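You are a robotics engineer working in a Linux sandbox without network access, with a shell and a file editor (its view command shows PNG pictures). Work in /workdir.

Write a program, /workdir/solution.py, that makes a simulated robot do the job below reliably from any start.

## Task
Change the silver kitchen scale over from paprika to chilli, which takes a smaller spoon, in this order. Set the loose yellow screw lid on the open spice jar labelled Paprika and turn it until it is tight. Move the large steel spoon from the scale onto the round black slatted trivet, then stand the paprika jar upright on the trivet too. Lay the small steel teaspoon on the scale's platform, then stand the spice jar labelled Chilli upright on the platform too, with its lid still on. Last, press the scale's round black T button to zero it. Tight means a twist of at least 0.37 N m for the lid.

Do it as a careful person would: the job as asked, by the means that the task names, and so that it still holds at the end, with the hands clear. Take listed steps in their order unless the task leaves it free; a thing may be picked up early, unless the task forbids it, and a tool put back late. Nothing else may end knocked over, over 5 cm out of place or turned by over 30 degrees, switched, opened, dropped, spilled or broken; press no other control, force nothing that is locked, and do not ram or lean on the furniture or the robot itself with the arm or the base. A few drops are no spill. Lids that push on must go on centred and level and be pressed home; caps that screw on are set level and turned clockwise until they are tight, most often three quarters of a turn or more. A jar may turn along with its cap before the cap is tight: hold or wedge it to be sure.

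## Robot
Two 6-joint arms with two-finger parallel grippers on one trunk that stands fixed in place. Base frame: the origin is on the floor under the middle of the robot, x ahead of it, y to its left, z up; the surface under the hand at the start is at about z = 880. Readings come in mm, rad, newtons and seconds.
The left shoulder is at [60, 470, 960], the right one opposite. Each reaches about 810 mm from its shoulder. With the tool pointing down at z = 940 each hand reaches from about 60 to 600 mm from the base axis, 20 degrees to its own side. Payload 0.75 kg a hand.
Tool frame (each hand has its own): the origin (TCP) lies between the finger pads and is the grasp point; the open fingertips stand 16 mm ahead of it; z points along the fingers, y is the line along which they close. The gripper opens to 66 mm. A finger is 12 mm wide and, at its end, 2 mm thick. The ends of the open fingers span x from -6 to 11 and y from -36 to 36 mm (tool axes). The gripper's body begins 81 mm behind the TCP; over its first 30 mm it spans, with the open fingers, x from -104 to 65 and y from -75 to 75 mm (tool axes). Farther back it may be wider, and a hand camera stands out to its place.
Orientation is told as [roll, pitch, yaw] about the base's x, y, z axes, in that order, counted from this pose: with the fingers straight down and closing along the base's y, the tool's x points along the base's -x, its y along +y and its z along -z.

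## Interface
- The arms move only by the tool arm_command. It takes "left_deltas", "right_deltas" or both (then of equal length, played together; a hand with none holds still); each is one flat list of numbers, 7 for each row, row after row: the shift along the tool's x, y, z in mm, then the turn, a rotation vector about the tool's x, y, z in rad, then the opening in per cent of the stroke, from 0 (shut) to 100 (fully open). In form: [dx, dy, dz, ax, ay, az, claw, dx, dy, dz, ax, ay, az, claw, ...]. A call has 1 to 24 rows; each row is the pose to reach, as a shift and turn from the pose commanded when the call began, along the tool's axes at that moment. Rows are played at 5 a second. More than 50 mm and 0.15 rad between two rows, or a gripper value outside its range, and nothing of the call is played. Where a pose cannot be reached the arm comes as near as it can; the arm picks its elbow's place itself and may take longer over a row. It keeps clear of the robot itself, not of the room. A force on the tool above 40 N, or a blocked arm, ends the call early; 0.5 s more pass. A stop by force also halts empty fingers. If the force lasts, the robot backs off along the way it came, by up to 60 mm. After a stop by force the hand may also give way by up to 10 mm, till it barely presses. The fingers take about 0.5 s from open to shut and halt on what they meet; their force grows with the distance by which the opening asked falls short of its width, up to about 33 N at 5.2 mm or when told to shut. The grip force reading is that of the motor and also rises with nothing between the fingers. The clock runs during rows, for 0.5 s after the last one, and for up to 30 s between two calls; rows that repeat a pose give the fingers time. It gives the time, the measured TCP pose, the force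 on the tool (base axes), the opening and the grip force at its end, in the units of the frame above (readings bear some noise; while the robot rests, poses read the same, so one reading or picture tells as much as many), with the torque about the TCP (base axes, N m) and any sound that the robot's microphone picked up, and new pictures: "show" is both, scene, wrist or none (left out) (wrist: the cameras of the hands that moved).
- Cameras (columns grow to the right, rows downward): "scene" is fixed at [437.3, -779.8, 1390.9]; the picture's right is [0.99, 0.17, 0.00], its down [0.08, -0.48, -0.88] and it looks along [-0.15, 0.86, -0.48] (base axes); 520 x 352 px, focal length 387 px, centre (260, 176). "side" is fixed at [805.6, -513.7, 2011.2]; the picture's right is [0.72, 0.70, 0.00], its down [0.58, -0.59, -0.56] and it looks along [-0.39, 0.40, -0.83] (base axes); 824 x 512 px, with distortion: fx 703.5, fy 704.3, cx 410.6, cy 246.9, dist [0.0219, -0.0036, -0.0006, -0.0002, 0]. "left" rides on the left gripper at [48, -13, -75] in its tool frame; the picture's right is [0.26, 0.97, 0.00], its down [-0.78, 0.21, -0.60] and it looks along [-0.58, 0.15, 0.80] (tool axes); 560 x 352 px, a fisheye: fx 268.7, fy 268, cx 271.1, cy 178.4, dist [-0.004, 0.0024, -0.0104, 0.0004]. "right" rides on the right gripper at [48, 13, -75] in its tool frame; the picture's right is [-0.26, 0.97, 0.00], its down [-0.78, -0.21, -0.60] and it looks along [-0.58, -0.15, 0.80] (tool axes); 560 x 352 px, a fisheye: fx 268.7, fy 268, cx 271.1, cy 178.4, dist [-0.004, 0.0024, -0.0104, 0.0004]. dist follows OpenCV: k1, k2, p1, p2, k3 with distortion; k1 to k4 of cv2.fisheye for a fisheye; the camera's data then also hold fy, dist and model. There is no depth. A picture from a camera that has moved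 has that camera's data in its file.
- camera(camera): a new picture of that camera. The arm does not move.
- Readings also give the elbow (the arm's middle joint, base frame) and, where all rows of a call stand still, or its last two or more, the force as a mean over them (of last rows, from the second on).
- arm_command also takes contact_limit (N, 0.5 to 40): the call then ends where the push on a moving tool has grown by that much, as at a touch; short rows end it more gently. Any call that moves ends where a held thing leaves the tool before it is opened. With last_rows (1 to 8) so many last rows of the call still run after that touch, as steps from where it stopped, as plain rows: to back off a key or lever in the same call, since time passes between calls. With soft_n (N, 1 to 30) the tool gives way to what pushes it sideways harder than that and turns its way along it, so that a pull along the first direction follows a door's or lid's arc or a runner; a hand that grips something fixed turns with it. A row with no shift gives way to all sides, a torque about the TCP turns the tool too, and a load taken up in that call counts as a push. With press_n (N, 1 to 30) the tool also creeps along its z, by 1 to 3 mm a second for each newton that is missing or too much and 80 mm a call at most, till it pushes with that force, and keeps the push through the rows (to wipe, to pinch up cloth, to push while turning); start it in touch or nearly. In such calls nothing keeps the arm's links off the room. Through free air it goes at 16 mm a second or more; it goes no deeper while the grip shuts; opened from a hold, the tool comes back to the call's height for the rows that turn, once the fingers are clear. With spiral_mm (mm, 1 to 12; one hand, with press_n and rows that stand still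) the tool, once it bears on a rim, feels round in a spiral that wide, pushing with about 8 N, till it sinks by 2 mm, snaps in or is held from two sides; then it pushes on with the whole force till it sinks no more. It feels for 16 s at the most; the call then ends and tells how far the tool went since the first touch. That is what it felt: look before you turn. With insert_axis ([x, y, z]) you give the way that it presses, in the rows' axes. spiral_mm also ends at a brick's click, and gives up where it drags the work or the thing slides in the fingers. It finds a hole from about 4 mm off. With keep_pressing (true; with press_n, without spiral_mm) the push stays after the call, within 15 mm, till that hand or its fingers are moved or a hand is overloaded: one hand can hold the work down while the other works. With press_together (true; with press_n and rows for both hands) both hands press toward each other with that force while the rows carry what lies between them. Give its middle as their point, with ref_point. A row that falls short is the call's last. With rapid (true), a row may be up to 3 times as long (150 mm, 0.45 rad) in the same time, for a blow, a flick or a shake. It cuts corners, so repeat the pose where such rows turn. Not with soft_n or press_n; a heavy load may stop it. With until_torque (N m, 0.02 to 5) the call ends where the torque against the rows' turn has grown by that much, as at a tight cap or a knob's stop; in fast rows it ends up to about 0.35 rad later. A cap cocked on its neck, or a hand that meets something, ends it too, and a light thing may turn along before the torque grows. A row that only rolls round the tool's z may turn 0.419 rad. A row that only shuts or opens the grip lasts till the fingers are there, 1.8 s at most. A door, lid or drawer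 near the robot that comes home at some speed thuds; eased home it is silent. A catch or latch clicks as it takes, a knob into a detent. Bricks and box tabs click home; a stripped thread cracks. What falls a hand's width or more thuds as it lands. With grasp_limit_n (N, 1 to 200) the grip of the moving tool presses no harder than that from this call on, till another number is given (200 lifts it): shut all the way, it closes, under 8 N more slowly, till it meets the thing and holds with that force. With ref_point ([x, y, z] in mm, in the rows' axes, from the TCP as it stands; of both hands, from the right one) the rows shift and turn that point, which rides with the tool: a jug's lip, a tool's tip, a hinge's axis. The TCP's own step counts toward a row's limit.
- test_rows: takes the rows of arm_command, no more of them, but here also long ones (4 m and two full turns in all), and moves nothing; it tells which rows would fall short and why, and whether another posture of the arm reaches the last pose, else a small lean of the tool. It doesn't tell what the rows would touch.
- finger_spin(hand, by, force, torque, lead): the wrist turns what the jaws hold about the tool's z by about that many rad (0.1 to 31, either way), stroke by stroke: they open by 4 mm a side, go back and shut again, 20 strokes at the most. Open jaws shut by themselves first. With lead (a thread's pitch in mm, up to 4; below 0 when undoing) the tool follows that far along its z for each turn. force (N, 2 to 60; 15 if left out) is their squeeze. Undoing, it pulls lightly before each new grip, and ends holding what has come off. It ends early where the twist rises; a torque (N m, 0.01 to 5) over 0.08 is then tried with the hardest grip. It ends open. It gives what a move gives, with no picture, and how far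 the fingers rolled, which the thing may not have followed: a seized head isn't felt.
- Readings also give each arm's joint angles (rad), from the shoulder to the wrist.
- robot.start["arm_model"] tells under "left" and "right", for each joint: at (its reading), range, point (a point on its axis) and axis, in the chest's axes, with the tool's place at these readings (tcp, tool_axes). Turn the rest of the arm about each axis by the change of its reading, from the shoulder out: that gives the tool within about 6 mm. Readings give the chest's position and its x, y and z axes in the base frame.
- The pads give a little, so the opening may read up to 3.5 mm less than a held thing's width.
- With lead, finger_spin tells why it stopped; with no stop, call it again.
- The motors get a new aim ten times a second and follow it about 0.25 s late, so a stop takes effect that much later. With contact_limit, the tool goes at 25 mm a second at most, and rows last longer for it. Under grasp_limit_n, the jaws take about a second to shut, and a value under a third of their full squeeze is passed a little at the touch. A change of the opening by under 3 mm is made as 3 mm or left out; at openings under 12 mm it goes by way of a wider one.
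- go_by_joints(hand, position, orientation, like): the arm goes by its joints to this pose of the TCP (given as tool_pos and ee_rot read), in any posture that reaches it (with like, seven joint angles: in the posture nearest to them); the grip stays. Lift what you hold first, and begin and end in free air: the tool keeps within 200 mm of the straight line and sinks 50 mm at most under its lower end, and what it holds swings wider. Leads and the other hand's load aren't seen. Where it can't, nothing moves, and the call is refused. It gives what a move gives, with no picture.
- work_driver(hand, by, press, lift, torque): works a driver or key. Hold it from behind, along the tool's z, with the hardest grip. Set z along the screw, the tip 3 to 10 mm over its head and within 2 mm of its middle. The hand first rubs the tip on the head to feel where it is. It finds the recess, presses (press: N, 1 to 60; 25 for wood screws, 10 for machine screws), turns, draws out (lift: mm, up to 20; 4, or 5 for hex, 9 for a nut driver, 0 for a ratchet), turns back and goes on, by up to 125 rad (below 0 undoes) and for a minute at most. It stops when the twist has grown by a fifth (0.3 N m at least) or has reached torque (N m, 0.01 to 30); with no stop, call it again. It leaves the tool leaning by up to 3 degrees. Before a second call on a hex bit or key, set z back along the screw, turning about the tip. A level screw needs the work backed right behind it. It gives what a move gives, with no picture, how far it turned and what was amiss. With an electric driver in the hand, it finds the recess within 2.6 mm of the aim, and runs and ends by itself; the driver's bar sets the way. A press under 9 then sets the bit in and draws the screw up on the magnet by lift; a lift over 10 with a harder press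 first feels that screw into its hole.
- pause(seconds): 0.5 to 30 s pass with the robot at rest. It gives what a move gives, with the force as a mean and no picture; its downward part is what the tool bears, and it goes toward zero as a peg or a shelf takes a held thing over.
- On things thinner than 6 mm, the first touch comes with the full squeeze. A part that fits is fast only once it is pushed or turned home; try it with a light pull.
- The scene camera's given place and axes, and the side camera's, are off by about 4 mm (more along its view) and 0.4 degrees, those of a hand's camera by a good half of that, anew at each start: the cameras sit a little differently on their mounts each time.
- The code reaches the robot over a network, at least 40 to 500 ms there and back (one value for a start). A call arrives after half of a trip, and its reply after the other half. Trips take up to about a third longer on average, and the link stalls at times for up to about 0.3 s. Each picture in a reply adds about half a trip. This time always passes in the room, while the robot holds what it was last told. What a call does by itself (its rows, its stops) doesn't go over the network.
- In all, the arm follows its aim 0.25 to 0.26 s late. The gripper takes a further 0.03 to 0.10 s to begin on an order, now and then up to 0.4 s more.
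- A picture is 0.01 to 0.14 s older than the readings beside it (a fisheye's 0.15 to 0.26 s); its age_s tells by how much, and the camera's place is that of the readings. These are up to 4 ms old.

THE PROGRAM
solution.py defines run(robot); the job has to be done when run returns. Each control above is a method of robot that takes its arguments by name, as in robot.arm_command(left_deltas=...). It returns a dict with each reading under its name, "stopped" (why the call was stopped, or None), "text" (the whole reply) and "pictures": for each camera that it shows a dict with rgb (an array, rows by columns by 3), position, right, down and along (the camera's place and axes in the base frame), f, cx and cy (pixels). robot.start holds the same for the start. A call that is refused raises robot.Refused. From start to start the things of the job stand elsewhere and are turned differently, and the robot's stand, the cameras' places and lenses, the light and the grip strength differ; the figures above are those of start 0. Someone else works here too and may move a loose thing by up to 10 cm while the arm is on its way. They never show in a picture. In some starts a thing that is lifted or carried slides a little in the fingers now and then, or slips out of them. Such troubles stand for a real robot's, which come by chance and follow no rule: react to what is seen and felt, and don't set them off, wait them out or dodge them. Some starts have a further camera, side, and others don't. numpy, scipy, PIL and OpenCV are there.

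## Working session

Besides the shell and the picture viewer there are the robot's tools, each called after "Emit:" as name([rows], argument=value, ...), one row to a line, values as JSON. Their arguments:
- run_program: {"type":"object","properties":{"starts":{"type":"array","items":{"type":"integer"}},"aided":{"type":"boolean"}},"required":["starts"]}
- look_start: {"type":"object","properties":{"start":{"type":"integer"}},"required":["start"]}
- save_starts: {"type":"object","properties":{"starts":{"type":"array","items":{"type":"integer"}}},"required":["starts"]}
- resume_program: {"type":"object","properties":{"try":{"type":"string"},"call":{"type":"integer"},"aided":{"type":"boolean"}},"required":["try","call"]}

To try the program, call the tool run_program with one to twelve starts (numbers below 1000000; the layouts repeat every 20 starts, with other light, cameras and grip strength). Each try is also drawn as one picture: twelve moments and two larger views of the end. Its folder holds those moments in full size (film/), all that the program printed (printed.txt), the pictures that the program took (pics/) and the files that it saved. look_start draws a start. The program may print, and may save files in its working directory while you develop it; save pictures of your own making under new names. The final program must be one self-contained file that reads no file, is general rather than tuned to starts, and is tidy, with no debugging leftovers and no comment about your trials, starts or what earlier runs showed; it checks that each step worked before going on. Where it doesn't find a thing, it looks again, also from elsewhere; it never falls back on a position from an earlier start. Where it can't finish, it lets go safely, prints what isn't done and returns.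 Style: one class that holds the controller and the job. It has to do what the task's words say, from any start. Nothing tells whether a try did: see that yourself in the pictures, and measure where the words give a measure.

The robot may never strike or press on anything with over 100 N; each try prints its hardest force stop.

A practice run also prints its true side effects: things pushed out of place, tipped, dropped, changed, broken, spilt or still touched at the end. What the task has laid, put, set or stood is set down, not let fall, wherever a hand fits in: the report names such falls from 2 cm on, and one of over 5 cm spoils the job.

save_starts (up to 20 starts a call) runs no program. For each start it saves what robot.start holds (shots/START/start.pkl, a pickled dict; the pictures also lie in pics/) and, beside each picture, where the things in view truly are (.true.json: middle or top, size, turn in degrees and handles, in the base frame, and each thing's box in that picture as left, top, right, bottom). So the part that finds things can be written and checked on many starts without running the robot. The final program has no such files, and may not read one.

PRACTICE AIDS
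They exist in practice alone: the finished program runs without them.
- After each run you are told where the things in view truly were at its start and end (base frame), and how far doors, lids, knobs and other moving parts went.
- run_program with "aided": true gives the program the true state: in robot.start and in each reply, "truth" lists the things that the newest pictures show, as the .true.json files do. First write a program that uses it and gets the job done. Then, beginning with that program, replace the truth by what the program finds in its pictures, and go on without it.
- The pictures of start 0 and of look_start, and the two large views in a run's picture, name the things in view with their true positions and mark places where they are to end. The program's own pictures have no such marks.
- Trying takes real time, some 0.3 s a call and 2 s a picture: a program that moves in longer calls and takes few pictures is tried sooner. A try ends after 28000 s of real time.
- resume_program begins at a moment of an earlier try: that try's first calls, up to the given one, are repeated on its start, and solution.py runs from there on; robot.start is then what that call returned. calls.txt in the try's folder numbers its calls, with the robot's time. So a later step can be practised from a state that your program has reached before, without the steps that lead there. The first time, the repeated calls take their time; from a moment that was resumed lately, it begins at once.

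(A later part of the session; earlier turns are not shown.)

```bash
cd /workdir; cat src/a_geom.py
```

```text
import math
from types import SimpleNamespace

import cv2
import numpy as np
from scipy.linalg import block_diag
from scipy.spatial.transform import Rotation

HANDS = ("left", "right")
JOINTS = [0, 1, 3, 4, 5, 6]             # the readings carry a dummy third joint
UP = np.array([0.0, 0.0, 1.0])
DOWN = np.diag([-1.0, 1.0, -1.0])       # tool axes with the fingers straight down
TABLE = 880.0
DEG = math.pi / 180

# Sizes of the things, in mm.
LID_RADIUS, LID_HEIGHT = 19.5, 18.0
JAR_RADIUS, NECK_RADIUS, JAR_HEIGHT, SPICE_LEVEL, CLOSED_HEIGHT = 21.5, 16.6, 100.0, 62.0, 103.0
SCALE_HALF, SCALE_TOP = np.array([110.0, 85.0]), TABLE + 18
BUTTON = (-86.0, -55.0, 3.0)            # in the scale's axes
TRIVET_RADIUS, TRIVET_TOP, SLAT_PITCH = 90.0, TABLE + 18, 20.0

# The map of the counter's wood grain: corner, cell size and cell counts.
MAP_CORNER = np.array([170.0, -520.0])
MAP_CELL = 1.25
MAP_SHAPE = (380, 900)

# The visible edges of an open finger, in tool axes.
FINGER_CORNERS = np.array([[12.3, 42.0, -4.3], [8.0, 33.0, 16.0], [-2.0, 33.0, 16.0], [-12.3, 35.8, -14.3]])
# Corners of a finger as the hand's camera sees it, with y counted from its pad.
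FINGER_HULL = np.array([[8, 0, 17], [-2, 0, 17], [-36, 8, -81], [0, 45, -81], [25, 28, -56], [13, 10, -4.0]])

# Spread of an arm's calibration: joint zeros, sag of shoulder, elbow and wrist,
# shift and turn of the hand, height of the base; then of one pose about it.
CALIBRATION_SPREAD = np.r_[[2.5 * DEG] * 6, [0.7 * DEG] * 3, [0.7] * 3, [0.3 * DEG] * 3, 3.0]
POSE_SPREAD = np.r_[[1.0] * 3, [0.25 * DEG] * 3]


# ---------------------------------------------------------------- geometry

def turn(vector):
    """Rotation matrix of a rotation vector."""
    return cv2.Rodrigues(np.asarray(vector, float))[0]


def turn_vector(matrix):
    return Rotation.from_matrix(matrix).as_rotvec()


def nearest_rotation(matrix):
    u, _, v = np.linalg.svd(np.asarray(matrix, float))
    return u @ v


def unit(vector):
    return vector / np.linalg.norm(vector, axis=-1, keepdims=True)


def wrap(angle, period=2 * math.pi):
    return (angle + period / 2) % period - period / 2


def heading(angle):
    return np.array([math.cos(angle), math.sin(angle), 0.0])


def bearing(vector):
    return math.atan2(vector[1], vector[0])


def at_height(point, z):
    return np.array([point[0], point[1], z], float)


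def apart(a, b):
    """Distance between two points as seen from above."""
    return math.hypot(a[0] - b[0], a[1] - b[1])


def tool_axes(yaw, lean=0.0):
    """Tool axes with the fingers leaning from straight down toward the heading yaw."""
    return turn(UP * yaw) @ turn([0, -lean, 0]) @ DOWN


def angle_about(axis, a, b):
    cross = (axis[0] * (a[1] * b[2] - a[2] * b[1]) + axis[1] * (a[2] * b[0] - a[0] * b[2])
             + axis[2] * (a[0] * b[1] - a[1] * b[0]))
    return math.atan2(cross, a @ b - (a @ axis) * (b @ axis))


# -------------------------------------------------------------- kinematics

def make_arm(start, hand):
    model = start["arm_model"][hand]
    chest, origin = np.array(start["chest axes"], float).T, np.array(start["chest position"], float)
    picture = start["pictures"][hand]
    axes = Rotation.from_euler("xyz", start[hand + "_ee_rot"]).as_matrix() @ DOWN
    camera = nearest_rotation(np.array([picture[k] for k in ("right", "down", "along")]).T)
    return SimpleNamespace(
        hand=hand, at=np.array(model["at"])[JOINTS], range=np.array(model["range"])[JOINTS],
        point=np.array(model["point"])[JOINTS] @ chest.T + origin,
        axis=unit(np.array(model["axis"])[JOINTS] @ chest.T),
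        tcp=chest @ model["tcp"] + origin, axes=nearest_rotation(chest @ np.array(model["tool_axes"]).T),
        camera_place=axes.T @ (picture["position"] - np.array(start[hand + "_tool_pos"])),
        camera_axes=axes.T @ camera, calibration=np.zeros(len(CALIBRATION_SPREAD)),
        residue=np.zeros(6), claw=100.0, load=None, aim=None, adrift=True)


def chain(arm, q):
    """Nominal tool place and axes at the joint angles q, and each joint's point and axis."""
    rotation, shift, points, axes = np.eye(3), np.zeros(3), [], []
    for point, axis, angle in zip(arm.point, arm.axis, q - arm.at):
        points.append(rotation @ point + shift)
        axes.append(rotation @ axis)
        rotation = rotation @ turn(axis * angle)
        shift = points[-1] - rotation @ point
    return rotation @ arm.tcp + shift, rotation @ arm.axes, np.array(points), np.array(axes)


def unchain(arm, place, axes, near, margin=0.0):
    """Nominal joint angles nearest to `near` for a tool pose, or None if there are none."""
    whole, axis = axes @ arm.axes.T, arm.axis
    upper, fore = arm.point[2] - arm.point[1], arm.point[4] - arm.point[2]
    wrist = place + whole @ (arm.point[4] - arm.tcp) - arm.point[1]
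    lengths = np.linalg.norm(upper), np.linalg.norm(fore)
    if np.linalg.norm(wrist) > sum(lengths) - 0.5 - 100 * margin:
        return None
    waist = angle_about(axis[0], upper + fore, wrist)
    bend = angle_about(axis[2], upper, fore)
    cosine = (wrist @ wrist - upper @ upper - fore @ fore) / (2 * lengths[0] * lengths[1])
    elbow = math.copysign(math.acos(max(cosine, -1)), bend) - bend
    shoulder = angle_about(axis[1], upper + turn(axis[2] * elbow) @ fore, turn(-axis[0] * waist) @ wrist)
    rest = (turn(axis[0] * waist) @ turn(axis[1] * shoulder) @ turn(axis[2] * elbow)).T @ whole
    found = []
    for sign in (1, -1):
        pitch = sign * math.acos(np.clip(axis[3] @ rest @ axis[5], -1, 1)) - angle_about(axis[4], axis[3], axis[5])
        roll = angle_about(axis[3], turn(axis[4] * pitch) @ axis[5], rest @ axis[5])
        spin = angle_about(axis[5], axis[4], (turn(axis[3] * roll) @ turn(axis[4] * pitch)).T @ rest @ axis[4])
        q = wrap(arm.at + [waist, shoulder, elbow, roll, pitch, spin])
        if np.all(q > arm.range[:, 0] + margin) and np.all(q < arm.range[:, 1] - margin):
            found.append(q)
    return min(found, key=lambda q: np.abs(q - near)[:5].sum(), default=None)


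def dead_band(arm, q):
    """Middle and half width of the band in which the command may lead each joint without moving it."""
    place, _, points, _ = chain(arm, q)
    lever = apart((points[2] + points[4] + place) / 3, points[1])
    return (np.array([0, 0.275 - 0.00315 * lever, 0.2, 0, 0, 0]) * DEG,
            np.array([0.1, 0.625 + 0.00085 * lever, 0.42, 0.1, 0.2, 0.22]) * DEG)


def calibrated(arm, q):
    """True tool pose at the joint readings q, and how it changes with the calibration."""
    x = arm.calibration
    place, _, points, axes = chain(arm, q)
    load = np.zeros((6, 3))
    for column, (joint, middle, span) in enumerate(((1, (points[2] + points[4] + place) / 3, 400.0),
                                                    (2, (points[4] + place) / 2, 300.0), (4, place, 400.0))):
        load[joint, column] = -np.cross(axes[joint], middle - points[joint])[2] / span
    place, tool, points, axes = chain(arm, q + x[:6] + load @ x[6:9])
    joints = np.vstack([np.cross(axes, place - points).T, axes.T])
    slope = np.hstack([joints, joints @ load, block_diag(tool, tool), np.r_[UP, 0, 0, 0][:, None]])
    return place + tool @ x[9:12] + UP * x[15], tool @ turn(x[12:15]), slope


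def true_pose(arm, q, residue=None):
    place, axes, _ = calibrated(arm, q)
    residue = arm.residue if residue is None else residue
    return place + residue[:3], turn(residue[3:]) @ axes


def joints_for(arm, place, axes, near, margin=0.0):
    """Joint readings at which the tool truly has this pose, or None."""
    q = unchain(arm, place, axes, near, margin)
    if q is None:
        q = unchain(arm, place + 25 * unit(arm.point[1] - place + 200 * axes[:, 2]), axes, near)
    for _ in range(3):
        if q is None:
            return None
        nominal, true = chain(arm, q), true_pose(arm, q)
        q = unchain(arm, place - true[0] + nominal[0], nominal[1] @ true[1].T @ axes, q, margin)
    return q


# ----------------------------------------------------------------- cameras

def make_view(picture, arm, q, gap):
    return SimpleNamespace(
        gap=gap,
        rgb=picture["rgb"], focal=np.array([picture["f"], picture.get("fy", picture["f"])]),
        centre=np.array([picture["cx"], picture["cy"]]), lens=[float(k) for k in picture["dist"]],
        arm=arm, q=q, residue=np.zeros(6), place=None, axes=None, tool=None)


def pose_view(view):
    """Place a view's camera by its arm's calibration and the view's own residue."""
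    view.tool = place, axes = true_pose(view.arm, view.q, view.residue)
    view.place, view.axes = place + axes @ view.arm.camera_place, axes @ view.arm.camera_axes


def lens_factor(view, angle):
    k, square = view.lens, angle * angle
    return 1 + square * (k[0] + square * (k[1] + square * (k[2] + square * k[3])))


def project(view, points):
    """Pixels at which the fisheye shows these points."""
    local = (points - view.place) @ view.axes
    radius = np.hypot(local[..., 0], local[..., 1]) + 1e-9
    angle = np.minimum(np.arctan2(radius, local[..., 2]), 1.4)
    return local[..., :2] * (angle * lens_factor(view, angle) / radius)[..., None] * view.focal + view.centre


def sample(image, pixels, outside=0, smooth=cv2.INTER_LINEAR):
    return cv2.remap(image, pixels.astype(np.float32), None, smooth, borderValue=[outside] * 4)


def plane_grid(corner, shape, cell, z):
    x, y = (corner[k] + cell * np.arange(shape[k]) for k in (0, 1))
    return np.stack(np.broadcast_arrays(x[:, None], y[None, :], float(z)), -1)


def blur(image, sigma):
    return cv2.GaussianBlur(image, (0, 0), sigma)


def masked_blur(image, mask, sigma):
    return blur(image * mask, sigma) / (blur(mask, sigma) + 1e-4)


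def shrink(mask, size):
    return cv2.erode(mask.astype(np.uint8), np.ones((size, size)), borderValue=0) > 0


def grow(mask, size):
    return cv2.dilate(mask.astype(np.uint8), np.ones((size, size))) > 0


def read_colours(view):
    """Log brightness, and the two log colour ratios taken relative to the counter's wood."""
    log = np.log(blur(view.rgb.astype(np.float32), 0.7) + 4)
    red, warm, light = log[..., 0] - log[..., 1], log[..., 1] - log[..., 2], log[..., 1]
    likely = (red > 0.15) & (red < 0.7) & (warm > 0.3) & (warm < 1.5) & (log[..., 0] > 4.2)
    usual = [np.median(c[likely]) for c in (red, warm, light)] if likely.sum() > 500 else [0.4, 0.8, 4.9]
    view.red, view.warm, view.light, view.usual = red - usual[0], warm - usual[1], light - usual[2], usual
    wood = (abs(view.red) < 0.12) & (abs(view.warm) < 0.3) & (abs(view.light) < 0.55)
    view.wood = cv2.morphologyEx(wood.astype(np.uint8), cv2.MORPH_CLOSE, np.ones((3, 3))) > 0


# ----------------------------------------------------------- the grain map

def grain_of(view):
    """A view's wood grain laid out on the map's cells, with a weight for each cell."""
    grid = plane_grid(MAP_CORNER, MAP_SHAPE, MAP_CELL, TABLE)
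    pixels = project(view, grid)
    pixel_size = ((grid - view.place) ** 2).sum(-1) / max(view.place[2] - TABLE, 1) / view.focal[0]
    mask = ((sample(shrink(view.wood, 5).astype(np.float32), pixels) > 0.99) & (pixel_size < 3.2)).astype(np.float32)
    light = np.log(view.rgb[..., :2].astype(np.float32).sum(-1) + 10)
    flat = np.where(pixel_size < 0.7, sample(blur(light, 1.0), pixels), sample(light, pixels, smooth=cv2.INTER_CUBIC))
    band = masked_blur(flat, mask, 0.9) - masked_blur(flat, mask, 3.5)
    band = np.clip(band / np.sqrt(masked_blur(band * band, mask, 8) + 1e-5), -2.5, 2.5) * mask
    return band, (mask / np.maximum(pixel_size, 1.0) ** 3).astype(np.float32)


def match_grain(first, second, reach, step, half=15):
    """Points of one grain picture and where the other shows them, within `reach` cells."""
    size = 2 * half + 1
    cover = [cv2.blur((weight > 0).astype(np.float32), (size, size)) for _, weight in (first, second)]
    padded, pairs = np.pad(second[0], reach + half), []
    for i in range(half, MAP_SHAPE[0] - half, step):
        for j in range(half, MAP_SHAPE[1] - half, step):
            if cover[0][i, j] < 0.6 or cover[1][i, j] < 0.5:
                continue
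            patch = first[0][i - half:i + half + 1, j - half:j + half + 1]
            window = padded[i:i + size + 2 * reach, j:j + size + 2 * reach]
            score = cv2.matchTemplate(window, patch, cv2.TM_CCORR) / ((patch * patch).sum() + 1e-3)
            a, b = np.unravel_index(score.argmax(), score.shape)
            if min(a, b) < 1 or max(a, b) >= 2 * reach or score[a, b] < 0.35:
                continue
            s = score[a - 1:a + 2, b - 1:b + 2]
            mixed = (s[2, 2] + s[0, 0] - s[0, 2] - s[2, 0]) / 4
            curve = -np.array([[s[2, 1] + s[0, 1] - 2 * s[1, 1], mixed], [mixed, s[1, 2] + s[1, 0] - 2 * s[1, 1]]])
            if np.linalg.det(curve) > 1e-5:
                fine = np.clip(np.linalg.solve(curve, [s[2, 1] - s[0, 1], s[1, 2] - s[1, 0]]) / 2, -1, 1)
                pairs.append([[i, j], [i + a - reach + fine[0], j + b - reach + fine[1]]])
    flat = np.reshape(pairs, (-1, 2, 2)) * MAP_CELL + MAP_CORNER
    points = np.concatenate([flat, np.full((len(flat), 2, 1), TABLE)], -1)
    return points[:, 0], points[:, 1]


def sight_lines(view, points):
    return unit((points - view.place) @ view.axes)


def on_counter(view, lines):
    """Where sight lines meet the counter, and how that changes with the tool's pose."""
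    ways = lines @ view.axes.T
    points = view.place + ways * ((TABLE - view.place[2]) / ways[:, 2])[:, None]
    slide = np.eye(3)[:2] - (ways[:, :2] / ways[:, 2:])[:, :, None] * UP
    return points[:, :2], np.concatenate([slide, np.cross((points - view.tool[0])[:, None], slide)], -1)


# ------------------------------------------------------------ fitting outlines

def find_steps(image, pixels, normals, reach):
    """Along each normal, the offset and size of the image's steepest fall within `reach` pixels."""
    offsets = np.arange(-reach - 1, reach + 1.01, 0.5)
    profile = sample(image, pixels[:, None] + normals[:, None] * offsets[:, None], np.nan)
    fall = np.nan_to_num(profile[:, :-2] - profile[:, 2:])
    best = fall[:, 1:-1].argmax(1) + 1
    before, peak, after = (fall[np.arange(len(fall)), best + k] for k in (-1, 0, 1))
    fine = np.clip((before - after) / np.minimum(before - 2 * peak + after, -1e-6) / 2, -0.5, 0.5)
    size = np.where((peak >= before) & (peak >= after), peak, 0)
    return offsets[best + 1] + 0.5 * fine, np.where(np.isnan(profile).any(1), -1, size)


def fit_outline(outline, guess, spread, images, reaches, least_step):
    """Fit the parameters of an outline to the edges in some pictures.

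    outline(parameters) gives, for each picture, the outline's pixels and pixels just outside
    them; the pictures are brighter inside. Gives the parameters and the share of points that fit.
    """
    guess, spread = np.array(guess, float), np.array(spread, float)
    x = guess.copy()
    for reach in reaches:
        drawn = outline(x)
        normals = [unit(outside - pixels) for pixels, outside in drawn]
        found = [find_steps(image, pixels, n, reach) for image, (pixels, _), n in zip(images, drawn, normals)]
        miss, step = (np.concatenate(part) for part in zip(*found))
        slope = np.array([np.concatenate([((moved[0] - base[0]) * n).sum(1)
                                          for moved, base, n in zip(outline(x + nudge), drawn, normals)])
                          for nudge in np.diag(spread * 0.01)]).T * 100
        change = np.zeros(len(x))
        for tolerance in (max(reach / 2, 0.7), max(reach / 4, 0.7), max(reach / 8, 0.7)):
            weight = (step > least_step) / (1 + ((miss - slope @ change) / tolerance) ** 2) ** 2 / tolerance ** 2
            change = np.linalg.solve(slope.T @ (slope * weight[:, None]) + np.eye(len(x)),
                                     slope.T @ (miss * weight) + (guess - x) / spread)
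        x = x + change * spread
    fitting = (step > least_step) & (abs(miss - slope @ change) < 1.2)
    return x, float(fitting.sum() / max((step >= 0).sum(), 0.7 * len(step)))


def fit_mount(views):
    """The hand camera's place on the tool, from the open fingers' edges in its pictures."""
    probe = SimpleNamespace(**vars(views[0]))
    probe.axes, along = probe.arm.camera_axes, np.linspace(0.15, 0.85, 14)[:, None]

    def outline(place):
        probe.place, pixels, outside = place, [], []
        for side in (1, -1):
            corners = project(probe, FINGER_CORNERS * [1, side, 1])
            for first, second in zip(corners, corners[1:]):
                normal = unit(second - first)[::-1] * [1, -1]
                pixels.append(first + along * (second - first))
                outside.append(pixels[-1] + normal * np.sign(normal @ (first - corners.mean(0))))
        return [(np.vstack(pixels), np.vstack(outside))]

    image = np.median([np.sqrt(blur(view.rgb[..., 0].astype(np.float32), 0.5)) for view in views], axis=0)
    return fit_outline(outline, probe.arm.camera_place, [2.5] * 3, [-image], (14, 10, 6, 3, 2, 2), 0.5)
```

```bash
cd /workdir; cat src/b_ctrl.py; cat src/z_dev.py; cat build.sh
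```

```text
class ScaleChangeover:
    """The controller of both arms and the job they do."""

    def __init__(self, robot):
        self.robot = robot
        self.now = robot.start
        self.arms = {hand: make_arm(robot.start, hand) for hand in HANDS}
        self.certainty = np.diag(np.tile(CALIBRATION_SPREAD, 2) ** -2.0)
        self.grain_sum = np.zeros(MAP_SHAPE, np.float32)
        self.grain_weight = np.zeros(MAP_SHAPE, np.float32)
        for arm in self.arms.values():
            self.lose_aim(arm)

    # ------------------------------------------------------------ moving

    def call(self, control, **arguments):
        self.now = getattr(self.robot, control)(**arguments)
        return self.now

    def joints(self, arm):
        """Joint readings, refined by the tool's reading, which is finer."""
        q = np.array(self.now[arm.hand + "_joint angles"])[JOINTS]
        axes = Rotation.from_euler("xyz", self.now[arm.hand + "_ee_rot"]).as_matrix() @ DOWN
        fine = unchain(arm, np.array(self.now[arm.hand + "_tool_pos"]), axes, q, margin=-0.003)
        return q if fine is None or np.abs(fine - q).max() > 0.01 else fine

    def pose(self, arm):
        return true_pose(arm, self.joints(arm))

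    def aimed_joints(self, arm):
        q = self.joints(arm)
        aimed = unchain(arm, *arm.aim, q)
        return q if aimed is None or np.abs(aimed - q).max() > 0.2 else aimed

    def lose_aim(self, arm):
        """After the robot has changed the command by itself, take it to be where the arm is."""
        arm.aim, arm.adrift = chain(arm, self.joints(arm))[:2], True

    def with_lead(self, arm, path):
        """Commands for a path of joint readings, ahead of each joint by its dead band."""
        held = self.joints(arm)
        middle, half = dead_band(arm, held)
        side, commands = np.clip((self.aimed_joints(arm) - held - middle) / half, -1, 1), []
        arm.ways = np.zeros(6)
        for q in path:
            middle, half = dead_band(arm, q)
            moves = np.abs(q - held) > [0.03 * DEG, 0.1 * DEG, 0.08 * DEG, 0.1 * DEG, 0.1 * DEG, 0.15 * DEG]
            side, arm.ways = (np.where(moves, np.sign(q - held), old) for old in (side, arm.ways))
            held = np.where(moves, q, held)
            commands.append(held + middle + side * half)
        return commands

    def mend_aim(self, arm):
        """After a move through free air, put what the dead band does not explain down to the command."""
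        q, aimed = self.joints(arm), self.aimed_joints(arm)
        middle, half = dead_band(arm, q)
        lead = aimed - q - middle
        error = lead - np.where(arm.ways != 0, arm.ways * half, np.clip(lead, -half, half))
        arm.aim, arm.adrift = chain(arm, aimed - (1.0 if arm.adrift else 0.7) * error)[:2], False

    def play(self, paths, free=True, **options):
        """Take each arm in `paths` along its joint path. Tells whether no stop cut it short."""
        commands = {hand: self.with_lead(self.arms[hand], path) for hand, path in paths.items()}
        count = max(map(len, commands.values()))
        for first in range(0, count, 24):
            rows = {}
            for hand, command in commands.items():
                arm, rows[hand + "_deltas"] = self.arms[hand], []
                place, axes = arm.aim
                for k in range(first, min(first + 24, count)):
                    arm.aim = chain(arm, command[min(k, len(command) - 1)])[:2]
                    row = np.r_[axes.T @ (arm.aim[0] - place), turn_vector(axes.T @ arm.aim[1]), arm.claw]
                    rows[hand + "_deltas"] += row.tolist()
            reply = self.call("arm_command", **rows, **options)
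            if reply["stopped"] or "out of reach" in reply["text"]:
                for hand in paths:
                    self.lose_aim(self.arms[hand])
                return False
        if free:
            for hand in paths:
                self.mend_aim(self.arms[hand])
        return True

    def swing_path(self, arm, goal, start=None, stride=30.0):
        """A path that is straight in the joints, in steps that one row can take."""
        start = self.joints(arm) if start is None else start
        fine = np.linspace(start, goal, 9)
        poses = [chain(arm, q)[:2] for q in fine]
        steps = [max(np.linalg.norm(a[0] - b[0]) / stride, np.linalg.norm(turn_vector(a[1].T @ b[1])) / 0.1)
                 for a, b in zip(poses, poses[1:])]
        return list(np.linspace(start, goal, max(1, math.ceil(8 * max(steps))) + 1)[1:])

    def line_path(self, arm, place, axes, start=None, stride=20.0):
        """A path that takes the tool straight to a true pose, or None if it is out of reach."""
        q = self.joints(arm) if start is None else start
        here, now = true_pose(arm, q)
        twist, path = turn_vector(axes @ now.T), []
        count = max(1, math.ceil(max(np.linalg.norm(place - here) / stride, np.linalg.norm(twist) / 0.1)))
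        for share in np.arange(1, count + 1) / count:
            last, q = q, joints_for(arm, here + share * (place - here), turn(share * twist) @ now, q)
            if q is None or np.abs(q - last).max() > 0.7:
                return None
            path.append(q)
        return path

    def settle(self, arm, place, axes, within=1.0, tries=5):
        """Bring the tool to a true pose through free air and trim it there."""
        for _ in range(tries):
            here, now = self.pose(arm)
            miss = max(np.linalg.norm(place - here), 100 * np.linalg.norm(turn_vector(axes @ now.T)))
            if miss < within:
                break
            path = self.line_path(arm, place, axes)
            if path is None:
                raise RuntimeError("a pose is out of the %s arm's reach" % arm.hand)
            self.play({arm.hand: path + path[-1:]})

    def set_claw(self, arm, claw, **options):
        arm.claw = float(claw)
        self.call("arm_command", **{arm.hand + "_deltas": ([0.0] * 6 + [arm.claw]) * 2}, **options)
        return self.now[arm.hand + "_finger_gap"]

    # ------------------------------------------- knowing where the hands are

    def snap(self, arm, picture=None):
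        """A view from a hand's camera, placed by the arm's calibration alone."""
        picture = picture or self.robot.camera(camera=arm.hand)["pictures"][arm.hand]
        view = make_view(picture, arm, self.joints(arm), self.now[arm.hand + "_finger_gap"])
        read_colours(view)
        read_materials(view)
        pose_view(view)
        hand_shadow(view, arm.load)
        return view

    def adjust(self, views, ties, tolerances):
        """Fit both arms' calibrations and the views' poses to grain matches.

        A tie is (view index, its sight lines, other view index, its sight lines), or has None
        and map points for the last two. Gives the matches that agree and the new certainty.
        """
        size, arms = len(CALIBRATION_SPREAD), list(self.arms.values())
        prior = block_diag(self.certainty, *[np.diag(POSE_SPREAD ** -2.0)] * len(views))
        mean = np.r_[self.anchor, np.zeros(6 * len(views))]
        state = np.concatenate([arm.calibration for arm in arms] + [view.residue for view in views])
        for tolerance in tolerances:
            slopes = np.zeros((len(views), 6, len(state)))
            for k, view in enumerate(views):
                first = size * HANDS.index(view.arm.hand)
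                slopes[k, :, first:first + size] = calibrated(view.arm, view.q)[2]
                slopes[k, :, 2 * size + 6 * k:2 * size + 6 * k + 6] = np.eye(6)
            normal, pull, agreed = prior.copy(), prior @ (mean - state), np.zeros(len(views), int)
            for a, lines, b, others in ties:
                points, slope = on_counter(views[a], lines)
                slope = slope @ slopes[a]
                if b is not None:
                    others, other_slope = on_counter(views[b], others)
                    slope = slope - other_slope @ slopes[b]
                miss = others[:, :2] - points
                distance = np.linalg.norm(miss, axis=1)
                weight = np.repeat((1 + (distance / tolerance) ** 2) ** -2.0 / max(tolerance, 0.7) ** 2, 2)
                slope = slope.reshape(-1, len(state))
                normal += slope.T @ (slope * weight[:, None])
                pull += slope.T @ (miss.ravel() * weight)
                agreed[[a] if b is None else [a, b]] += (distance < 1.5).sum()
            state = state + np.linalg.solve(normal, pull)
            for k, arm in enumerate(arms):
                arm.calibration = state[k * size:(k + 1) * size]
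            for view, residue in zip(views, state[2 * size:].reshape(-1, 6)):
                view.residue = residue
                pose_view(view)
        return agreed, np.linalg.inv(np.linalg.inv(normal)[:2 * size, :2 * size])

    def add_to_map(self, view):
        band, weight = grain_of(view)
        weight = weight * (self.grain_weight < 0.6)
        self.grain_sum += band * weight
        self.grain_weight += weight

    def build_map(self, views):
        """Tie the first views together by the grain; that also calibrates the arms."""
        for arm in self.arms.values():
            arm.camera_place, arm.mount_share = fit_mount([view for view in views if view.arm is arm])
        for view in views:
            pose_view(view)
            hand_shadow(view)
        self.anchor = np.zeros(2 * len(CALIBRATION_SPREAD))
        for same_arm, reach, step, tolerances in ((True, 24, 36, (20, 10, 5, 3, 2)), (False, 24, 36, (20, 10, 5, 3, 2)),
                                                  (False, 5, 28, (2, 1, 1, 1))):
            grains, ties = [grain_of(view) for view in views], []
            for a, first in enumerate(views):
                for b, second in enumerate(views[:a]):
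                    if first.arm is second.arm or not same_arm:
                        own, other = match_grain(grains[a], grains[b], reach, step)
                        ties.append((a, sight_lines(first, own), b, sight_lines(second, other)))
            agreed, certainty = self.adjust(views, ties, tolerances)
        self.certainty, self.anchor = certainty, np.concatenate([arm.calibration for arm in self.arms.values()])
        for view, count in zip(views, agreed):
            view.agreed = count
            if count >= 30:
                self.add_to_map(view)

    def look(self, arm, picture=None):
        """A view placed by the grain map; it also corrects the arm's idea of its pose."""
        view = self.snap(arm, picture)
        known = self.grain_sum / (self.grain_weight + 1e-6), self.grain_weight
        for reach, tolerances in ((10, (8, 4, 2, 1)), (3, (1.5, 1, 1))):
            own, other = match_grain(grain_of(view), known, reach, 12 if view.place[2] < TABLE + 190 else 20)
            agreed, certainty = self.adjust([view], [(0, sight_lines(view, own), None, other)], tolerances)
        self.certainty, self.anchor = certainty, np.concatenate([arm.calibration for arm in self.arms.values()])
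        view.agreed, arm.residue = agreed[0], view.residue
        if view.agreed >= 40:
            self.add_to_map(view)
        return view


import pickle, time, traceback, copy, builtins
NOTES=[]
def note(*a): NOTES.append(' '.join(map(str,a)))
np.set_printoptions(precision=2, suppress=True, linewidth=190)
class Dev(ScaleChangeover):
    def __init__(s, robot):
        s.log = []; s.views = []; s.verbose = False; s.tag = ''
        super().__init__(robot)
    def call(s, control, **k):
        o = super().call(control, **k)
        s.log.append((control, k, {a: b for a, b in o.items() if a not in ('pictures', 'truth')},
                      {h: (a.aim,) for h, a in s.arms.items()}))
        if o['stopped'] or 'out of reach' in o['text']:
            note('  !! call', len(s.log), o['stopped'], [l for l in o['text'].split('\n') if 'reach' in l])
        return o
    def snap(s, arm, picture=None):
        v = super().snap(arm, picture); v.truth = s.now.get('truth'); v.load = arm.load; v.tag = s.tag; v.ncall = len(s.log)
        s.views.append(v); return v
    def look(s, arm, picture=None):
        v = super().look(arm, picture)
        note('  look', len(s.views) - 1, arm.hand, s.tag, v.agreed, v.residue[:3], np.degrees(v.residue[3:]))
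        return v
    def save(s):
        V = [SimpleNamespace(**{k: x for k, x in vars(v).items() if k == 'rgb' or not (isinstance(x, np.ndarray) and x.shape[:2] == v.rgb.shape[:2])}) for v in s.views]
        open('notes.txt','w').write('\n'.join(NOTES)+'\n')
        pickle.dump(dict(start=s.robot.start, log=s.log, views=V, arms=s.arms), open('log.pkl', 'wb'))
    def P(s, p, yaw, lean=0): return np.array(p, float), tool_axes(yaw * DEG, lean * DEG)
    def swing(s, **goals):
        paths = {}
        for h, (p, R) in goals.items():
            a = s.arms[h]; q = joints_for(a, p, R, np.array([0, 0, 0, 0, 0.5, 0]))
            if q is None: print('unreachable', h, p); continue
            paths[h] = s.swing_path(a, q)
            paths[h] += paths[h][-1:]
        if paths: s.play(paths)
        for h, (p, R) in goals.items():
            p1, R1 = s.pose(s.arms[h]); note('swing', h, p, 'err', p1 - p, np.degrees(turn_vector(R1 @ R.T)))
def run(robot):
    s = Dev(robot)
    try:
        experiment(s)
    except Exception:
        print(traceback.format_exc())
    finally:
        s.save()
def survey(s):
    L,R=s.arms['left'],s.arms['right']
    V=[s.snap(a,s.robot.start['pictures'][a.hand]) for a in (L,R)]
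    for l,r in ((((250,280,1120),0,-5),((250,-120,1090),10,0)),(((260,120,1090),-10,0),((250,-280,1120),0,-5)),(((340,330,1120),-70,10),((340,-330,1120),70,10)),(((430,230,1100),-150,0),((430,-230,1100),150,0))):
        s.swing(left=s.P(*l),right=s.P(*r))
        V+=[s.snap(a) for a in (L,R)]
    t=time.process_time();s.build_map(V);note('map',time.process_time()-t)
    for v in V: note(v.agreed,v.residue[:3],np.degrees(v.residue[3:]))
    for a in (L,R): note(a.camera_place,a.mount_share,np.degrees(a.calibration[:9]),a.calibration[9:12],np.degrees(a.calibration[12:15]),a.calibration[15])
    return V

def extra(s):
    keys=[k for k in s.now if k!='text']
    return [l for l in s.now['text'].split('\n') if not any(l.startswith(k+':') for k in keys if k!='stopped' and ('left_' in k or 'right_' in k or 'chest' in k or k=='clock'))]
def state(s,a,what=''):
    p,R=s.pose(a);h=a.hand;o=s.now
    note('#%d'%len(s.log),what,h,p,'tilt',np.degrees(R[:2,2]),'q6 %.1f'%np.degrees(s.joints(a)[5]),'lead',np.degrees(s.aimed_joints(a)-s.joints(a)),'gap',o[h+'_finger_gap'],o[h+'_finger_force'],'F',o[h+'_ft_force'],'M',o[h+'_moment'],o['stopped'],extra(s))
#!/bin/bash
# build.sh experiment.py : development build
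cd /workdir; cat src/[a-y]_*.py src/z_dev.py $1 > solution.py; cat src/[a-y]_*.py src/z_dev.py > lib.py; python3 -c "import solution"
```

```bash
cd /workdir; cat src/a_see.py; cat dv.py ms.py
```

```text
# ------------------------------------------------------------ finding things

def ramp(values, low, high):
    return np.clip((values - low) / (high - low), 0, 1).astype(np.float32)


def opened(image, size):
    return cv2.morphologyEx(image, cv2.MORPH_OPEN, cv2.getStructuringElement(cv2.MORPH_ELLIPSE, (size, size)))


def read_materials(view):
    """How much each pixel looks like the yellow lids, spice, steel, the trivet, or any sharp detail."""
    colour = 1 + view.warm / view.usual[1]
    lit = ramp(view.light, -2.4, -1.9)
    yellow = ramp(0.25 * np.clip(view.warm, 0, 1) - view.red, 0.04, 0.27) * ramp(view.light, -1.1, -0.7)
    view.yellow = opened(np.minimum(yellow, ramp(colour, 0.28, 0.6)), 5)
    view.spice = ramp(view.red, 0.15, 0.4) * ramp(view.light + view.red, -1.3, -0.9)
    view.grey = ramp(colour, 0.8, 0.3) * ramp(-view.red, 0.05, 0.2) * lit
    view.black = ramp(-view.red, 0.03, 0.22) * ramp(-view.light, -0.15, 0.25)
    slopes = [cv2.Sobel(c, cv2.CV_32F, k, 1 - k) / 8 for c in (view.light, view.red) for k in (0, 1)]
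    view.detail = np.sqrt(sum(s * s for s in slopes))
    view.fine = view.light - blur(view.light, 1.5)


def hand_shadow(view, load=None):
    """Mark the pixels that are clear of the fingers, of what they hold, and of the lens's rim."""
    rows, columns = np.indices(view.rgb.shape[:2])
    clear = (np.hypot(columns - view.centre[0], rows - view.centre[1]) < 1.03 * view.focal[0]).astype(np.uint8)
    place, axes = view.tool
    for side in (1, -1):
        corners = (FINGER_HULL + [0, view.gap / 2, 0]) * [1, side, 1]
        edge = np.concatenate([np.linspace(a, b, 8) for a, b in zip(corners, np.roll(corners, 1, 0))])
        cv2.fillConvexPoly(clear, cv2.convexHull(project(view, place + edge @ axes.T).astype(np.int32)), 0)
    if load is not None:
        cv2.fillConvexPoly(clear, cv2.convexHull(project(view, place + load @ axes.T).astype(np.int32)), 0)
    view.clear = shrink(clear, 5).astype(np.float32)


def sweep(views, material, z, cell=2.5, around=None, reach=150.0):
    """A material laid out on the plane at height z: its mean over the views, their weight, and the grid."""
    corner, span = MAP_CORNER - 20, np.array(MAP_SHAPE) * MAP_CELL
    if around is not None:
        corner, span = around[:2] - reach, np.full(2, 2 * reach)
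    grid = plane_grid(corner, (span / cell).astype(int), cell, z)
    total = weight = np.zeros(grid.shape[:2], np.float32)
    for view in views:
        pixels = project(view, grid)
        pixel_size = ((grid - view.place) ** 2).sum(-1) / max(view.place[2] - z, 1) / view.focal[0]
        own = sample(view.clear, pixels) * ramp(-pixel_size, -5.0, -3.5) / np.maximum(pixel_size, 1.2) ** 2
        total, weight = total + own * sample(getattr(view, material), pixels), weight + own
    return (total / (weight + 1e-6)).astype(np.float32), weight.astype(np.float32), grid


def contrast(image, seen, inside, outside):
    """The mean of an image under one stencil less its mean under another, at every place."""
    means = []
    for stencil, unseen in ((inside, 0.0), (outside, 0.3)):
        stencil = (stencil / stencil.sum()).astype(np.float32)
        total, cover = (cv2.filter2D(layer, -1, stencil, borderType=cv2.BORDER_CONSTANT) for layer in (image * seen, seen))
        lack = np.maximum(0.65 - cover, 0)
        means.append((total + unseen * lack) / (cover + lack))
    return means[0] - means[1]


def best_places(views, material, z, stencils, reach, yaws=(0.0,), count=3, cell=2.5, around=None):
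    """Poses (score, place, yaw) at which a flat shape stands out best in a material.

    stencils(u, v) tells for points in the shape's own axes whether they are in it, and just around it.
    """
    image, weight, grid = sweep(views, material, z, cell, around, 125.0 + reach)
    seen = weight > 0.02
    x, y = (np.indices((2 * int(reach / cell) + 1,) * 2) - int(reach / cell)) * cell
    scores = np.array([contrast(image, seen.astype(np.float32), *stencils(x * math.cos(yaw) + y * math.sin(yaw),
                                                                           y * math.cos(yaw) - x * math.sin(yaw)))
                       for yaw in yaws])
    found = []
    for _ in range(count):
        k, i, j = np.unravel_index(scores.argmax(), scores.shape)
        found.append((float(scores[k, i, j]), grid[i, j].copy(), yaws[k]))
        scores[:, np.linalg.norm(grid - grid[i, j], axis=-1) < max(15, reach / 5)] = -1
    return found


def disc_stencils(radius, clear, rim):
    return lambda u, v: (np.hypot(u, v) < radius, (np.hypot(u, v) > clear) & (np.hypot(u, v) < rim))


def masked(view, image):
    return np.where(view.clear > 0, image, np.nan).astype(np.float32)


def cylinder_outline(view, place, radius, low, high, ends=(True, True), count=12):
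    """Pixels on an upright cylinder's silhouette, and pixels just outside it."""
    place = at_height(place, 0)
    toward, tangent = bearing(view.place - place), math.acos(min(radius / (apart(view.place, place) + 1e-6), 1))
    along = np.linspace(0.05, 0.95, count)
    parts = [(toward + side * tangent + 0 * along, low + along * (high - low)) for side in (1, -1)]
    if ends[0]:
        parts.append((toward + tangent * (2 * along - 1), low + 0 * along))
    if ends[1]:
        parts += [(toward + side * (tangent + along * (math.pi - tangent)), high + 0 * along) for side in (1, -1)]
    angle, z = np.hstack(parts)
    ways = np.c_[np.cos(angle), np.sin(angle), 0 * angle]
    points = place + radius * ways + z[:, None] * UP
    pixels, ahead = project(view, points), project(view, points + ways)
    run = np.vstack([np.gradient(part, axis=0) for part in np.split(pixels, len(parts))]) + 1e-6
    normal = unit(run)[:, ::-1] * [1, -1]
    return pixels, pixels + normal * np.sign(((ahead - pixels) * normal).sum(1) + 1e-9)[:, None]


def facing(views, place, most=4):
    """The nearest views that show a place."""
    shown = [v for v in views if sample(v.clear, project(v, place[None, None]))[0, 0] > 0.5]
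    return sorted(shown, key=lambda view: np.linalg.norm(view.place - place))[:most]


def narrowing(views, place, slack):
    """Search reaches in pixels, from `slack` mm in the nearest view down to the finest."""
    zoom = max(view.focal[0] / np.linalg.norm(view.place - place) for view in views)
    return [max(round(slack * zoom * share), 2) for share in (1, 0.6, 0.3, 0.15, 0)]


def fit_lid(views, place):
    """The middle of the top of a lid near this place, and how well the silhouette fits."""
    views, top = facing(views, place), place[2]
    if not views:
        return place, 0.0
    x, share = fit_outline(lambda x: [cylinder_outline(v, x, LID_RADIUS + x[2], top - LID_HEIGHT + 0.5, top - 0.7, (top > TABLE + 50, True)) for v in views],
                           [place[0], place[1], 0], [5, 5, 0.3], [masked(v, v.yellow) for v in views], narrowing(views, place, 9), 0.12)
    return at_height(x, top), share


def find_lids(views, top, around=None):
    """The lids whose tops are at this height, the best first."""
    found = []
    for score, place, _ in best_places(views, "yellow", top - 2, disc_stencils(17, 27, 38), 40, around=around):
        if score > 0.2:
            place, share = fit_lid(views, at_height(place, top))
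            if share > 0.55 and all(apart(place, other) > 20 for _, other in found):
                found.append((share, place))
    return sorted(found, key=lambda lid: -lid[0])


def fit_open_jar(views, foot):
    """The foot of the open jar near this place, and how well the silhouettes of spice and neck fit."""
    views, z = facing(views, foot + SPICE_LEVEL * UP), foot[2]
    if not views:
        return foot, 0.0
    images = [masked(v, image) for v in views for image in (
        v.spice, blur(cv2.morphologyEx(ramp(v.detail, 0.03, 0.09), cv2.MORPH_CLOSE, np.ones((5, 5))), 0.7))]

    def outline(x):
        return [part for v in views for part in (
            cylinder_outline(v, x, JAR_RADIUS + x[2], z + 57, z + 68, (False, False)),
            cylinder_outline(v, x, NECK_RADIUS + x[3] * np.linalg.norm(v.place - foot - JAR_HEIGHT * UP) / v.focal[0],
                             z + 90, z + JAR_HEIGHT - 1, (False, True), 8))]

    x, share = fit_outline(outline, [foot[0], foot[1], 0, 1.5], [5, 5, 0.5, 0.7], images, narrowing(views, foot + SPICE_LEVEL * UP, 8), 0.12)
    DBG.append(x[2:])
    return at_height(x, z), share


def find_open_jars(views, level, around=None):
    """Open jars (fit, foot) that stand at this level, the best first."""
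    found = []
    for score, place, _ in best_places(views, "spice", level + SPICE_LEVEL, disc_stencils(15, 34, 44), 45, around=around):
        if score > 0.25:
            foot, share = fit_open_jar(views, at_height(place, level))
            if share > 0.45 and all(apart(foot, other) > 20 for _, other in found):
                found.append((share, foot))
    return sorted(found, key=lambda jar: -jar[0])


def in_axes(place, yaw, u, v, z=0.0):
    """Points given along and across a thing's heading, and above its place."""
    return place + np.multiply.outer(u, heading(yaw)) + np.multiply.outer(v, heading(yaw + math.pi / 2)) + np.multiply.outer(z, UP)


def mean_at(views, material, points):
    """The mean of a material at rows of points, over the views that show them; not a number where none does."""
    total = weight = np.zeros(points.shape[:-1])
    for view in views:
        pixels = project(view, points)
        own = (sample(view.clear, pixels) > 0.9) / np.linalg.norm(points - view.place, axis=-1) ** 3
        total, weight = total + own * sample(getattr(view, material), pixels), weight + own
    return np.where(weight > 0, total / (weight + 1e-15), np.nan)


def rim_outline(view, points, ahead):
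    """Pixels of an edge's points and pixels just outside; `ahead` lie along the edge, anticlockwise from above."""
    pixels = project(view, points)
    return pixels, pixels + unit(project(view, ahead) - pixels)[:, ::-1] * [-1, 1]


def ring(place, radius, count=40, turned=0.0):
    angle = np.arange(count) * 2 * math.pi / count + turned
    return in_axes(place, 0.0, radius * np.cos(angle), radius * np.sin(angle))


def fit_disc(views, image_of, place, radius, slack):
    """The middle of a flat round thing near this place, and how well its edge fits."""
    views = facing(views, place)
    if not views:
        return place, 0.0

    def outline(x):
        middle = at_height(x, place[2])
        return [rim_outline(view, ring(middle, radius + x[2]), ring(middle, radius + x[2], turned=0.02)) for view in views]

    x, share = fit_outline(outline, [place[0], place[1], 0], [5, 5, 0.5], [masked(view, image_of(view)) for view in views],
                           narrowing(views, place, slack), 0.12)
    DBG.append(x[2:])
    return at_height(x, place[2]), share


def fit_scale(views, place, yaw):
    """The scale near this pose: how well its edges fit, the middle of its top, and its heading."""
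    views = sorted(views, key=lambda view: np.linalg.norm(view.place - place))[:6]
    along = np.linspace(-1, 1, 14)
    (long, wide), one = SCALE_HALF, np.ones(14)
    u = np.r_[along * (long - 22), long * one, -along * (long - 22), -long * one]
    v = np.r_[-wide * one, along * (wide - 22), wide * one, -along * (wide - 22)]
    du, dv = np.repeat([1, 0, -1, 0], 14), np.repeat([0, 1, 0, -1], 14)

    def outline(x):
        middle = at_height(x, SCALE_TOP - 1)
        return [rim_outline(view, in_axes(middle, x[2], u, v), in_axes(middle, x[2], u + du, v + dv)) for view in views]

    x, share = fit_outline(outline, [place[0], place[1], yaw], [6, 6, 0.08], [masked(v, v.grey) for v in views],
                           narrowing(views, place, 8), 0.15)
    return share, at_height(x, SCALE_TOP), x[2]


def button_mark(view, place):
    """From 0 to 1, how clearly a view shows a dark button at this place."""
    inside, outside = mean_at([view], "light", np.array([ring(place, 5.5, 12), ring(place, 12.5, 12)]))
    return float(np.nan_to_num(ramp(np.sort(outside)[2] - np.median(inside), 0.05, 0.3)))


def find_scale(views):
    """Scales (fit, middle of the top, heading away from the end with the button)."""
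    def stencils(u, v):
        beyond = np.maximum(abs(u) - SCALE_HALF[0], abs(v) - SCALE_HALF[1])
        return (beyond < -4) & (beyond > -30), (beyond > 8) & (beyond < 25)

    score, place, yaw = best_places(views, "grey", SCALE_TOP, stencils, 175, np.arange(-18, 18) * 5 * DEG, 1, 5.0)[0]
    share, place, yaw = fit_scale(views, place, yaw)
    marks = [sum(button_mark(view, in_axes(place, end, *BUTTON)) for view in views) for end in (yaw, yaw + math.pi)]
    DBG.append(marks)
    return [(share, place, wrap(yaw + math.pi * np.argmax(marks)))] if score > 0.6 and share > 0.5 else []


def find_trivet(views, around=None):
    """Trivets (fit, middle of the top, heading of the slats)."""
    def stencils(u, v):
        radius = np.hypot(u, v)
        return abs(radius - TRIVET_RADIUS + 3) < 3.5, abs(radius - TRIVET_RADIUS - 14) < 6

    score, place, _ = best_places(views, "black", TRIVET_TOP - 2, stencils, 112, count=1, around=around)[0]
    place, share = fit_disc(views, lambda view: view.black, place, TRIVET_RADIUS - 0.5, 5)
    yaws, along = np.arange(-90, 90) * DEG, np.linspace(-45, 45, 16)
    across = np.arange(-3, 3.1, 0.5) * SLAT_PITCH
    u, v = (part.ravel() for part in np.meshgrid(along, across))
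    black = mean_at(facing(views, place), "black", np.array([in_axes(place, yaw, u, v) for yaw in yaws]))
    stripes = np.nan_to_num(black - 0.4) @ np.cos(2 * math.pi * v / SLAT_PITCH) / len(v)
    DBG.append((score,stripes.max()))
    return [(share, at_height(place, TRIVET_TOP), yaws[stripes.argmax()])] if score > 0.2 and share > 0.45 and stripes.max() > 0.1 else []


def spoon_shape(u):
    """Half width and height of the large spoon at distances u from its middle toward the bowl."""
    handle = np.interp(u, [-94.5, -92, -84, -55, 0, 30, 34], [0, 3.5, 5.5, 5.3, 3.4, 3.0, 0], 0, 0)
    bowl = 19.5 * np.sqrt(np.maximum(1 - ((u - 62) / 32.5) ** 2, 0))
    return np.maximum(handle, bowl), np.interp(u, [-94.5, -26, 10, 30, 94.5], [2, 9, 14, 14, 12])


def covered(view, points):
    """The pixels that a convex body with these corners covers."""
    mask = np.zeros(view.clear.shape, np.float32)
    return cv2.fillConvexPoly(mask, cv2.convexHull(project(view, points).astype(np.int32)), 1)


def barrel(foot, radius, height):
    return np.vstack([ring(foot + z * UP, radius, 20) for z in (0, height / 2, height)])


def slab(place, yaw, half, heights=(0.0,)):
    corners = np.array([[1, 1], [-1, 1], [-1, -1], [1, -1]]) * half
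    edge = np.linspace(corners, np.roll(corners, 1, 0), 8).reshape(-1, 2)
    return np.vstack([in_axes(place, yaw, *edge.T, z) for z in heights])


def without(view, bodies):
    """A copy of a view in which these bodies count as hidden."""
    view = SimpleNamespace(**vars(view))
    for points in bodies:
        view.clear = view.clear * (1 - covered(view, points))
    return view


def read_steel(view, scale, trivet):
    """What shows of a spoon: its lack of colour on the counter, its gleam on the trivet, its edges on the scale."""
    on_scale = covered(view, slab(scale.place, scale.yaw, SCALE_HALF - 6))
    at_scale = covered(view, slab(scale.place, scale.yaw, SCALE_HALF + 3, (0, TABLE - SCALE_TOP)))
    on_trivet = covered(view, barrel(at_height(trivet.place, TABLE), TRIVET_RADIUS + 3, TRIVET_TOP - TABLE))
    edges = blur(cv2.dilate(ramp(abs(view.fine), 0.015, 0.06), np.ones((3, 3))), 0.7)
    plain = ramp(-view.red, 0.04, 0.25) * np.maximum(1 - on_trivet, ramp(view.light, 0.1, 0.4))
    view.steel = np.where(on_scale > 0, edges, plain)
    view.clear = view.clear * (1 - at_scale + on_scale)
    return view


def spoon_fit(views, size, places, yaws):
    """For each pose, how much more steel there is on a spoon's outline than beside it, in handle and bowl alike."""
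    u = np.r_[np.linspace(-88, 24, 18), 62 + 31 * np.sin(np.linspace(-1.1, 1.5, 10))]
    u, side, bowl = np.r_[u, u], np.repeat([-1, 1], len(u)), np.r_[u, u] > 30
    half, height = spoon_shape(u)
    steel = []
    for out in (-0.7, 4.0, 7.0):
        along = size * u + out * bowl * (u - 62) / 32
        across = side * (size * half + out * np.where(bowl, half / 19.5, 1))
        points = np.array([in_axes(place, yaw, along, across, size * height) for place, yaw in zip(places, yaws)])
        steel.append(mean_at(views, "steel", points))
    parts = []
    for part in (bowl, ~bowl):
        rise = (steel[0] - (steel[1] + steel[2]) / 2)[:, part]
        parts.append(np.maximum(np.nansum(rise, 1) / np.maximum(np.isfinite(rise).sum(1), 0.6 * part.sum()), 0.01))
    return np.sqrt(parts[0] * parts[1])


def find_spoons(views, size, level, around=None):
    """Spoons (fit, middle, heading to the bowl) of this size that lie at this level, the best first."""
    def stencils(u, v):
        half = size * spoon_shape(u / size)[0]
        inside = abs(v) < half
        beside = cv2.distanceTransform((~inside).astype(np.uint8), cv2.DIST_L2, 3) * 2.5
        return inside / (half + 4), (beside > 5) & (beside < 14)

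    found = []
    for _, place, yaw in best_places(views, "steel", level + 10 * size, stencils, 95 * size + 14,
                                     np.arange(-30, 30) * 6 * DEG, around=around):
        place, near = at_height(place, level), facing(views, in_axes(place, yaw, 20 * size, 0), 5)
        for step in (1.0, 0.5, 0.2) * bool(near):
            du, dv, dyaw = (np.indices((5, 5, 5)).reshape(3, -1) - 2) * step * np.array([[4], [2.2], [2.2 * DEG]])
            places, yaws = in_axes(place, yaw, du, dv), yaw + dyaw
            fits = spoon_fit(near, size, places, yaws)
            fit, place, yaw = fits.max(), places[fits.argmax()], yaws[fits.argmax()]
        if near and fit > 0.1:
            found.append((fit, place, wrap(yaw)))
    return sorted(found, key=lambda spoon: -spoon[0])
DBG=[]
from lib import *
import glob,json
def load(run):
    D=pickle.load(open(f'runs/{run}/log.pkl','rb'))
    for v in D['views']: read_colours(v);read_materials(v);hand_shadow(v,getattr(v,'load',None))
    return D
def truth(n):
    T={}
    for f in glob.glob(f'shots/{n%20}/pics/*.true.json'):
        for t in json.load(open(f))['things']:
            c=t.get('centre',t.get('top'));k=t['name']
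            if k=='spice jar': k='paprika' if c[2]>940 else 'chilli'
            if k=='lid' and c[2]>900: continue
            T[k]=(np.array(c),t.get('yaw',0)*DEG)
    return T
def patch(v,c,ex,ey,w,h,s=3,grid=10):
    a=(np.arange(int(w*s))/s-w/2);b=(h/2-np.arange(int(h*s))/s)
    G=np.array(c)+a[None,:,None]*ex+b[:,None,None]*ey
    im=sample(v.rgb,project(v,G),smooth=cv2.INTER_CUBIC)[:,:,::-1].copy()
    if grid:
        for i in np.arange(-(w//2//grid)*grid,w/2,grid):
            for j in np.arange(-(h//2//grid)*grid,h/2,grid):
                cv2.circle(im,(int((i+w/2)*s),int((h/2-j)*s)),1,(255,0,0) if i%50 and j%50 else (255,255,0),-1)
    return im
def tile(ims,cols,name='tmp/a.png'):
    H=max(i.shape[0] for i in ims);W=max(i.shape[1] for i in ims);rows=(len(ims)+cols-1)//cols
    M=np.zeros((rows*H,cols*W,3),np.uint8)
    for k,im in enumerate(ims):
        if im.ndim==2: im=im[...,None]
        M[k//cols*H:k//cols*H+im.shape[0],k%cols*W:k%cols*W+im.shape[1]]=im
    cv2.imwrite(name,M)
def crop(v,c,mm,layers,pts=None,size=260):
    px=project(v,np.array(c,float));R=max(int(268*mm/np.linalg.norm(c-v.place)),4);out=[]
    for L in layers:
        if L.ndim==2: L=np.dstack([np.clip(np.nan_to_num(L,nan=0.3)*255,0,255).astype(np.uint8)]*3)
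        else: L=L[:,:,::-1]
        k=size/(2*R);M=np.array([[k,0,size/2-k*px[0]],[0,k,size/2-k*px[1]]])
        im=cv2.warpAffine(np.ascontiguousarray(L),M,(size,size),flags=cv2.INTER_CUBIC)
        if pts is not None:
            for q in pts: cv2.circle(im,tuple(np.round((q-px)*k+size/2).astype(int)),1,(255,100,0),-1)
        out.append(im)
    return np.vstack(out)
# ms.py cols scale run:idx ... : sheet of logged views from several runs
import sys,pickle,cv2,numpy as np
cols=int(sys.argv[1]);sc=float(sys.argv[2]);ims=[];C={}
for k in sys.argv[3:]:
    r,i=k.split(':')
    if r not in C: C={r:pickle.load(open(f'runs/{r}/log.pkl','rb'))}
    for j in i.split(','):
        v=C[r]['views'][int(j)];im=cv2.resize(v.rgb[:,:,::-1],None,fx=sc,fy=sc,interpolation=cv2.INTER_AREA if sc<1 else cv2.INTER_CUBIC)
        t=f'{r[-3:]}:{j} {v.arm.hand} {v.tag}';cv2.putText(im,t,(4,14),0,0.5,(0,0,0),3);cv2.putText(im,t,(4,14),0,0.5,(0,255,255),1);ims.append(im)
H,W=ims[0].shape[:2];rows=(len(ims)+cols-1)//cols
M=np.zeros((rows*H,cols*W,3),np.uint8)
for k,im in enumerate(ims): M[k//cols*H:k//cols*H+H,k%cols*W:k%cols*W+W]=im
cv2.imwrite('tmp/a.png',M)
```

```bash
cd /workdir; cat runs/006_start113/calls.txt | tail -32; python3 ms.py 3 0.8 006_start113:13,14,15,16,17,18,19,20,21
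```

```text
34 56.8 s arm_command
35 58.7 s arm_command
36 59.2 s camera
37 62.2 s arm_command
38 62.5 s camera
39 65.2 s arm_command
40 66.4 s arm_command
41 66.7 s camera
42 68.6 s arm_command
43 69.8 s arm_command
44 71.0 s arm_command
45 71.3 s camera
46 72.9 s arm_command
47 74.1 s arm_command
48 75.4 s arm_command
49 76.6 s arm_command
50 77.8 s arm_command
51 79.0 s arm_command
52 80.2 s arm_command
53 81.4 s arm_command
54 82.7 s arm_command
55 83.8 s arm_command
56 84.2 s camera
57 126.9 s finger_spin
58 127.3 s camera
59 157.7 s finger_spin
60 158.1 s camera
61 161.1 s finger_spin
62 161.4 s camera
63 163.5 s arm_command
64 168.8 s arm_command
65 169.1 s camera
```

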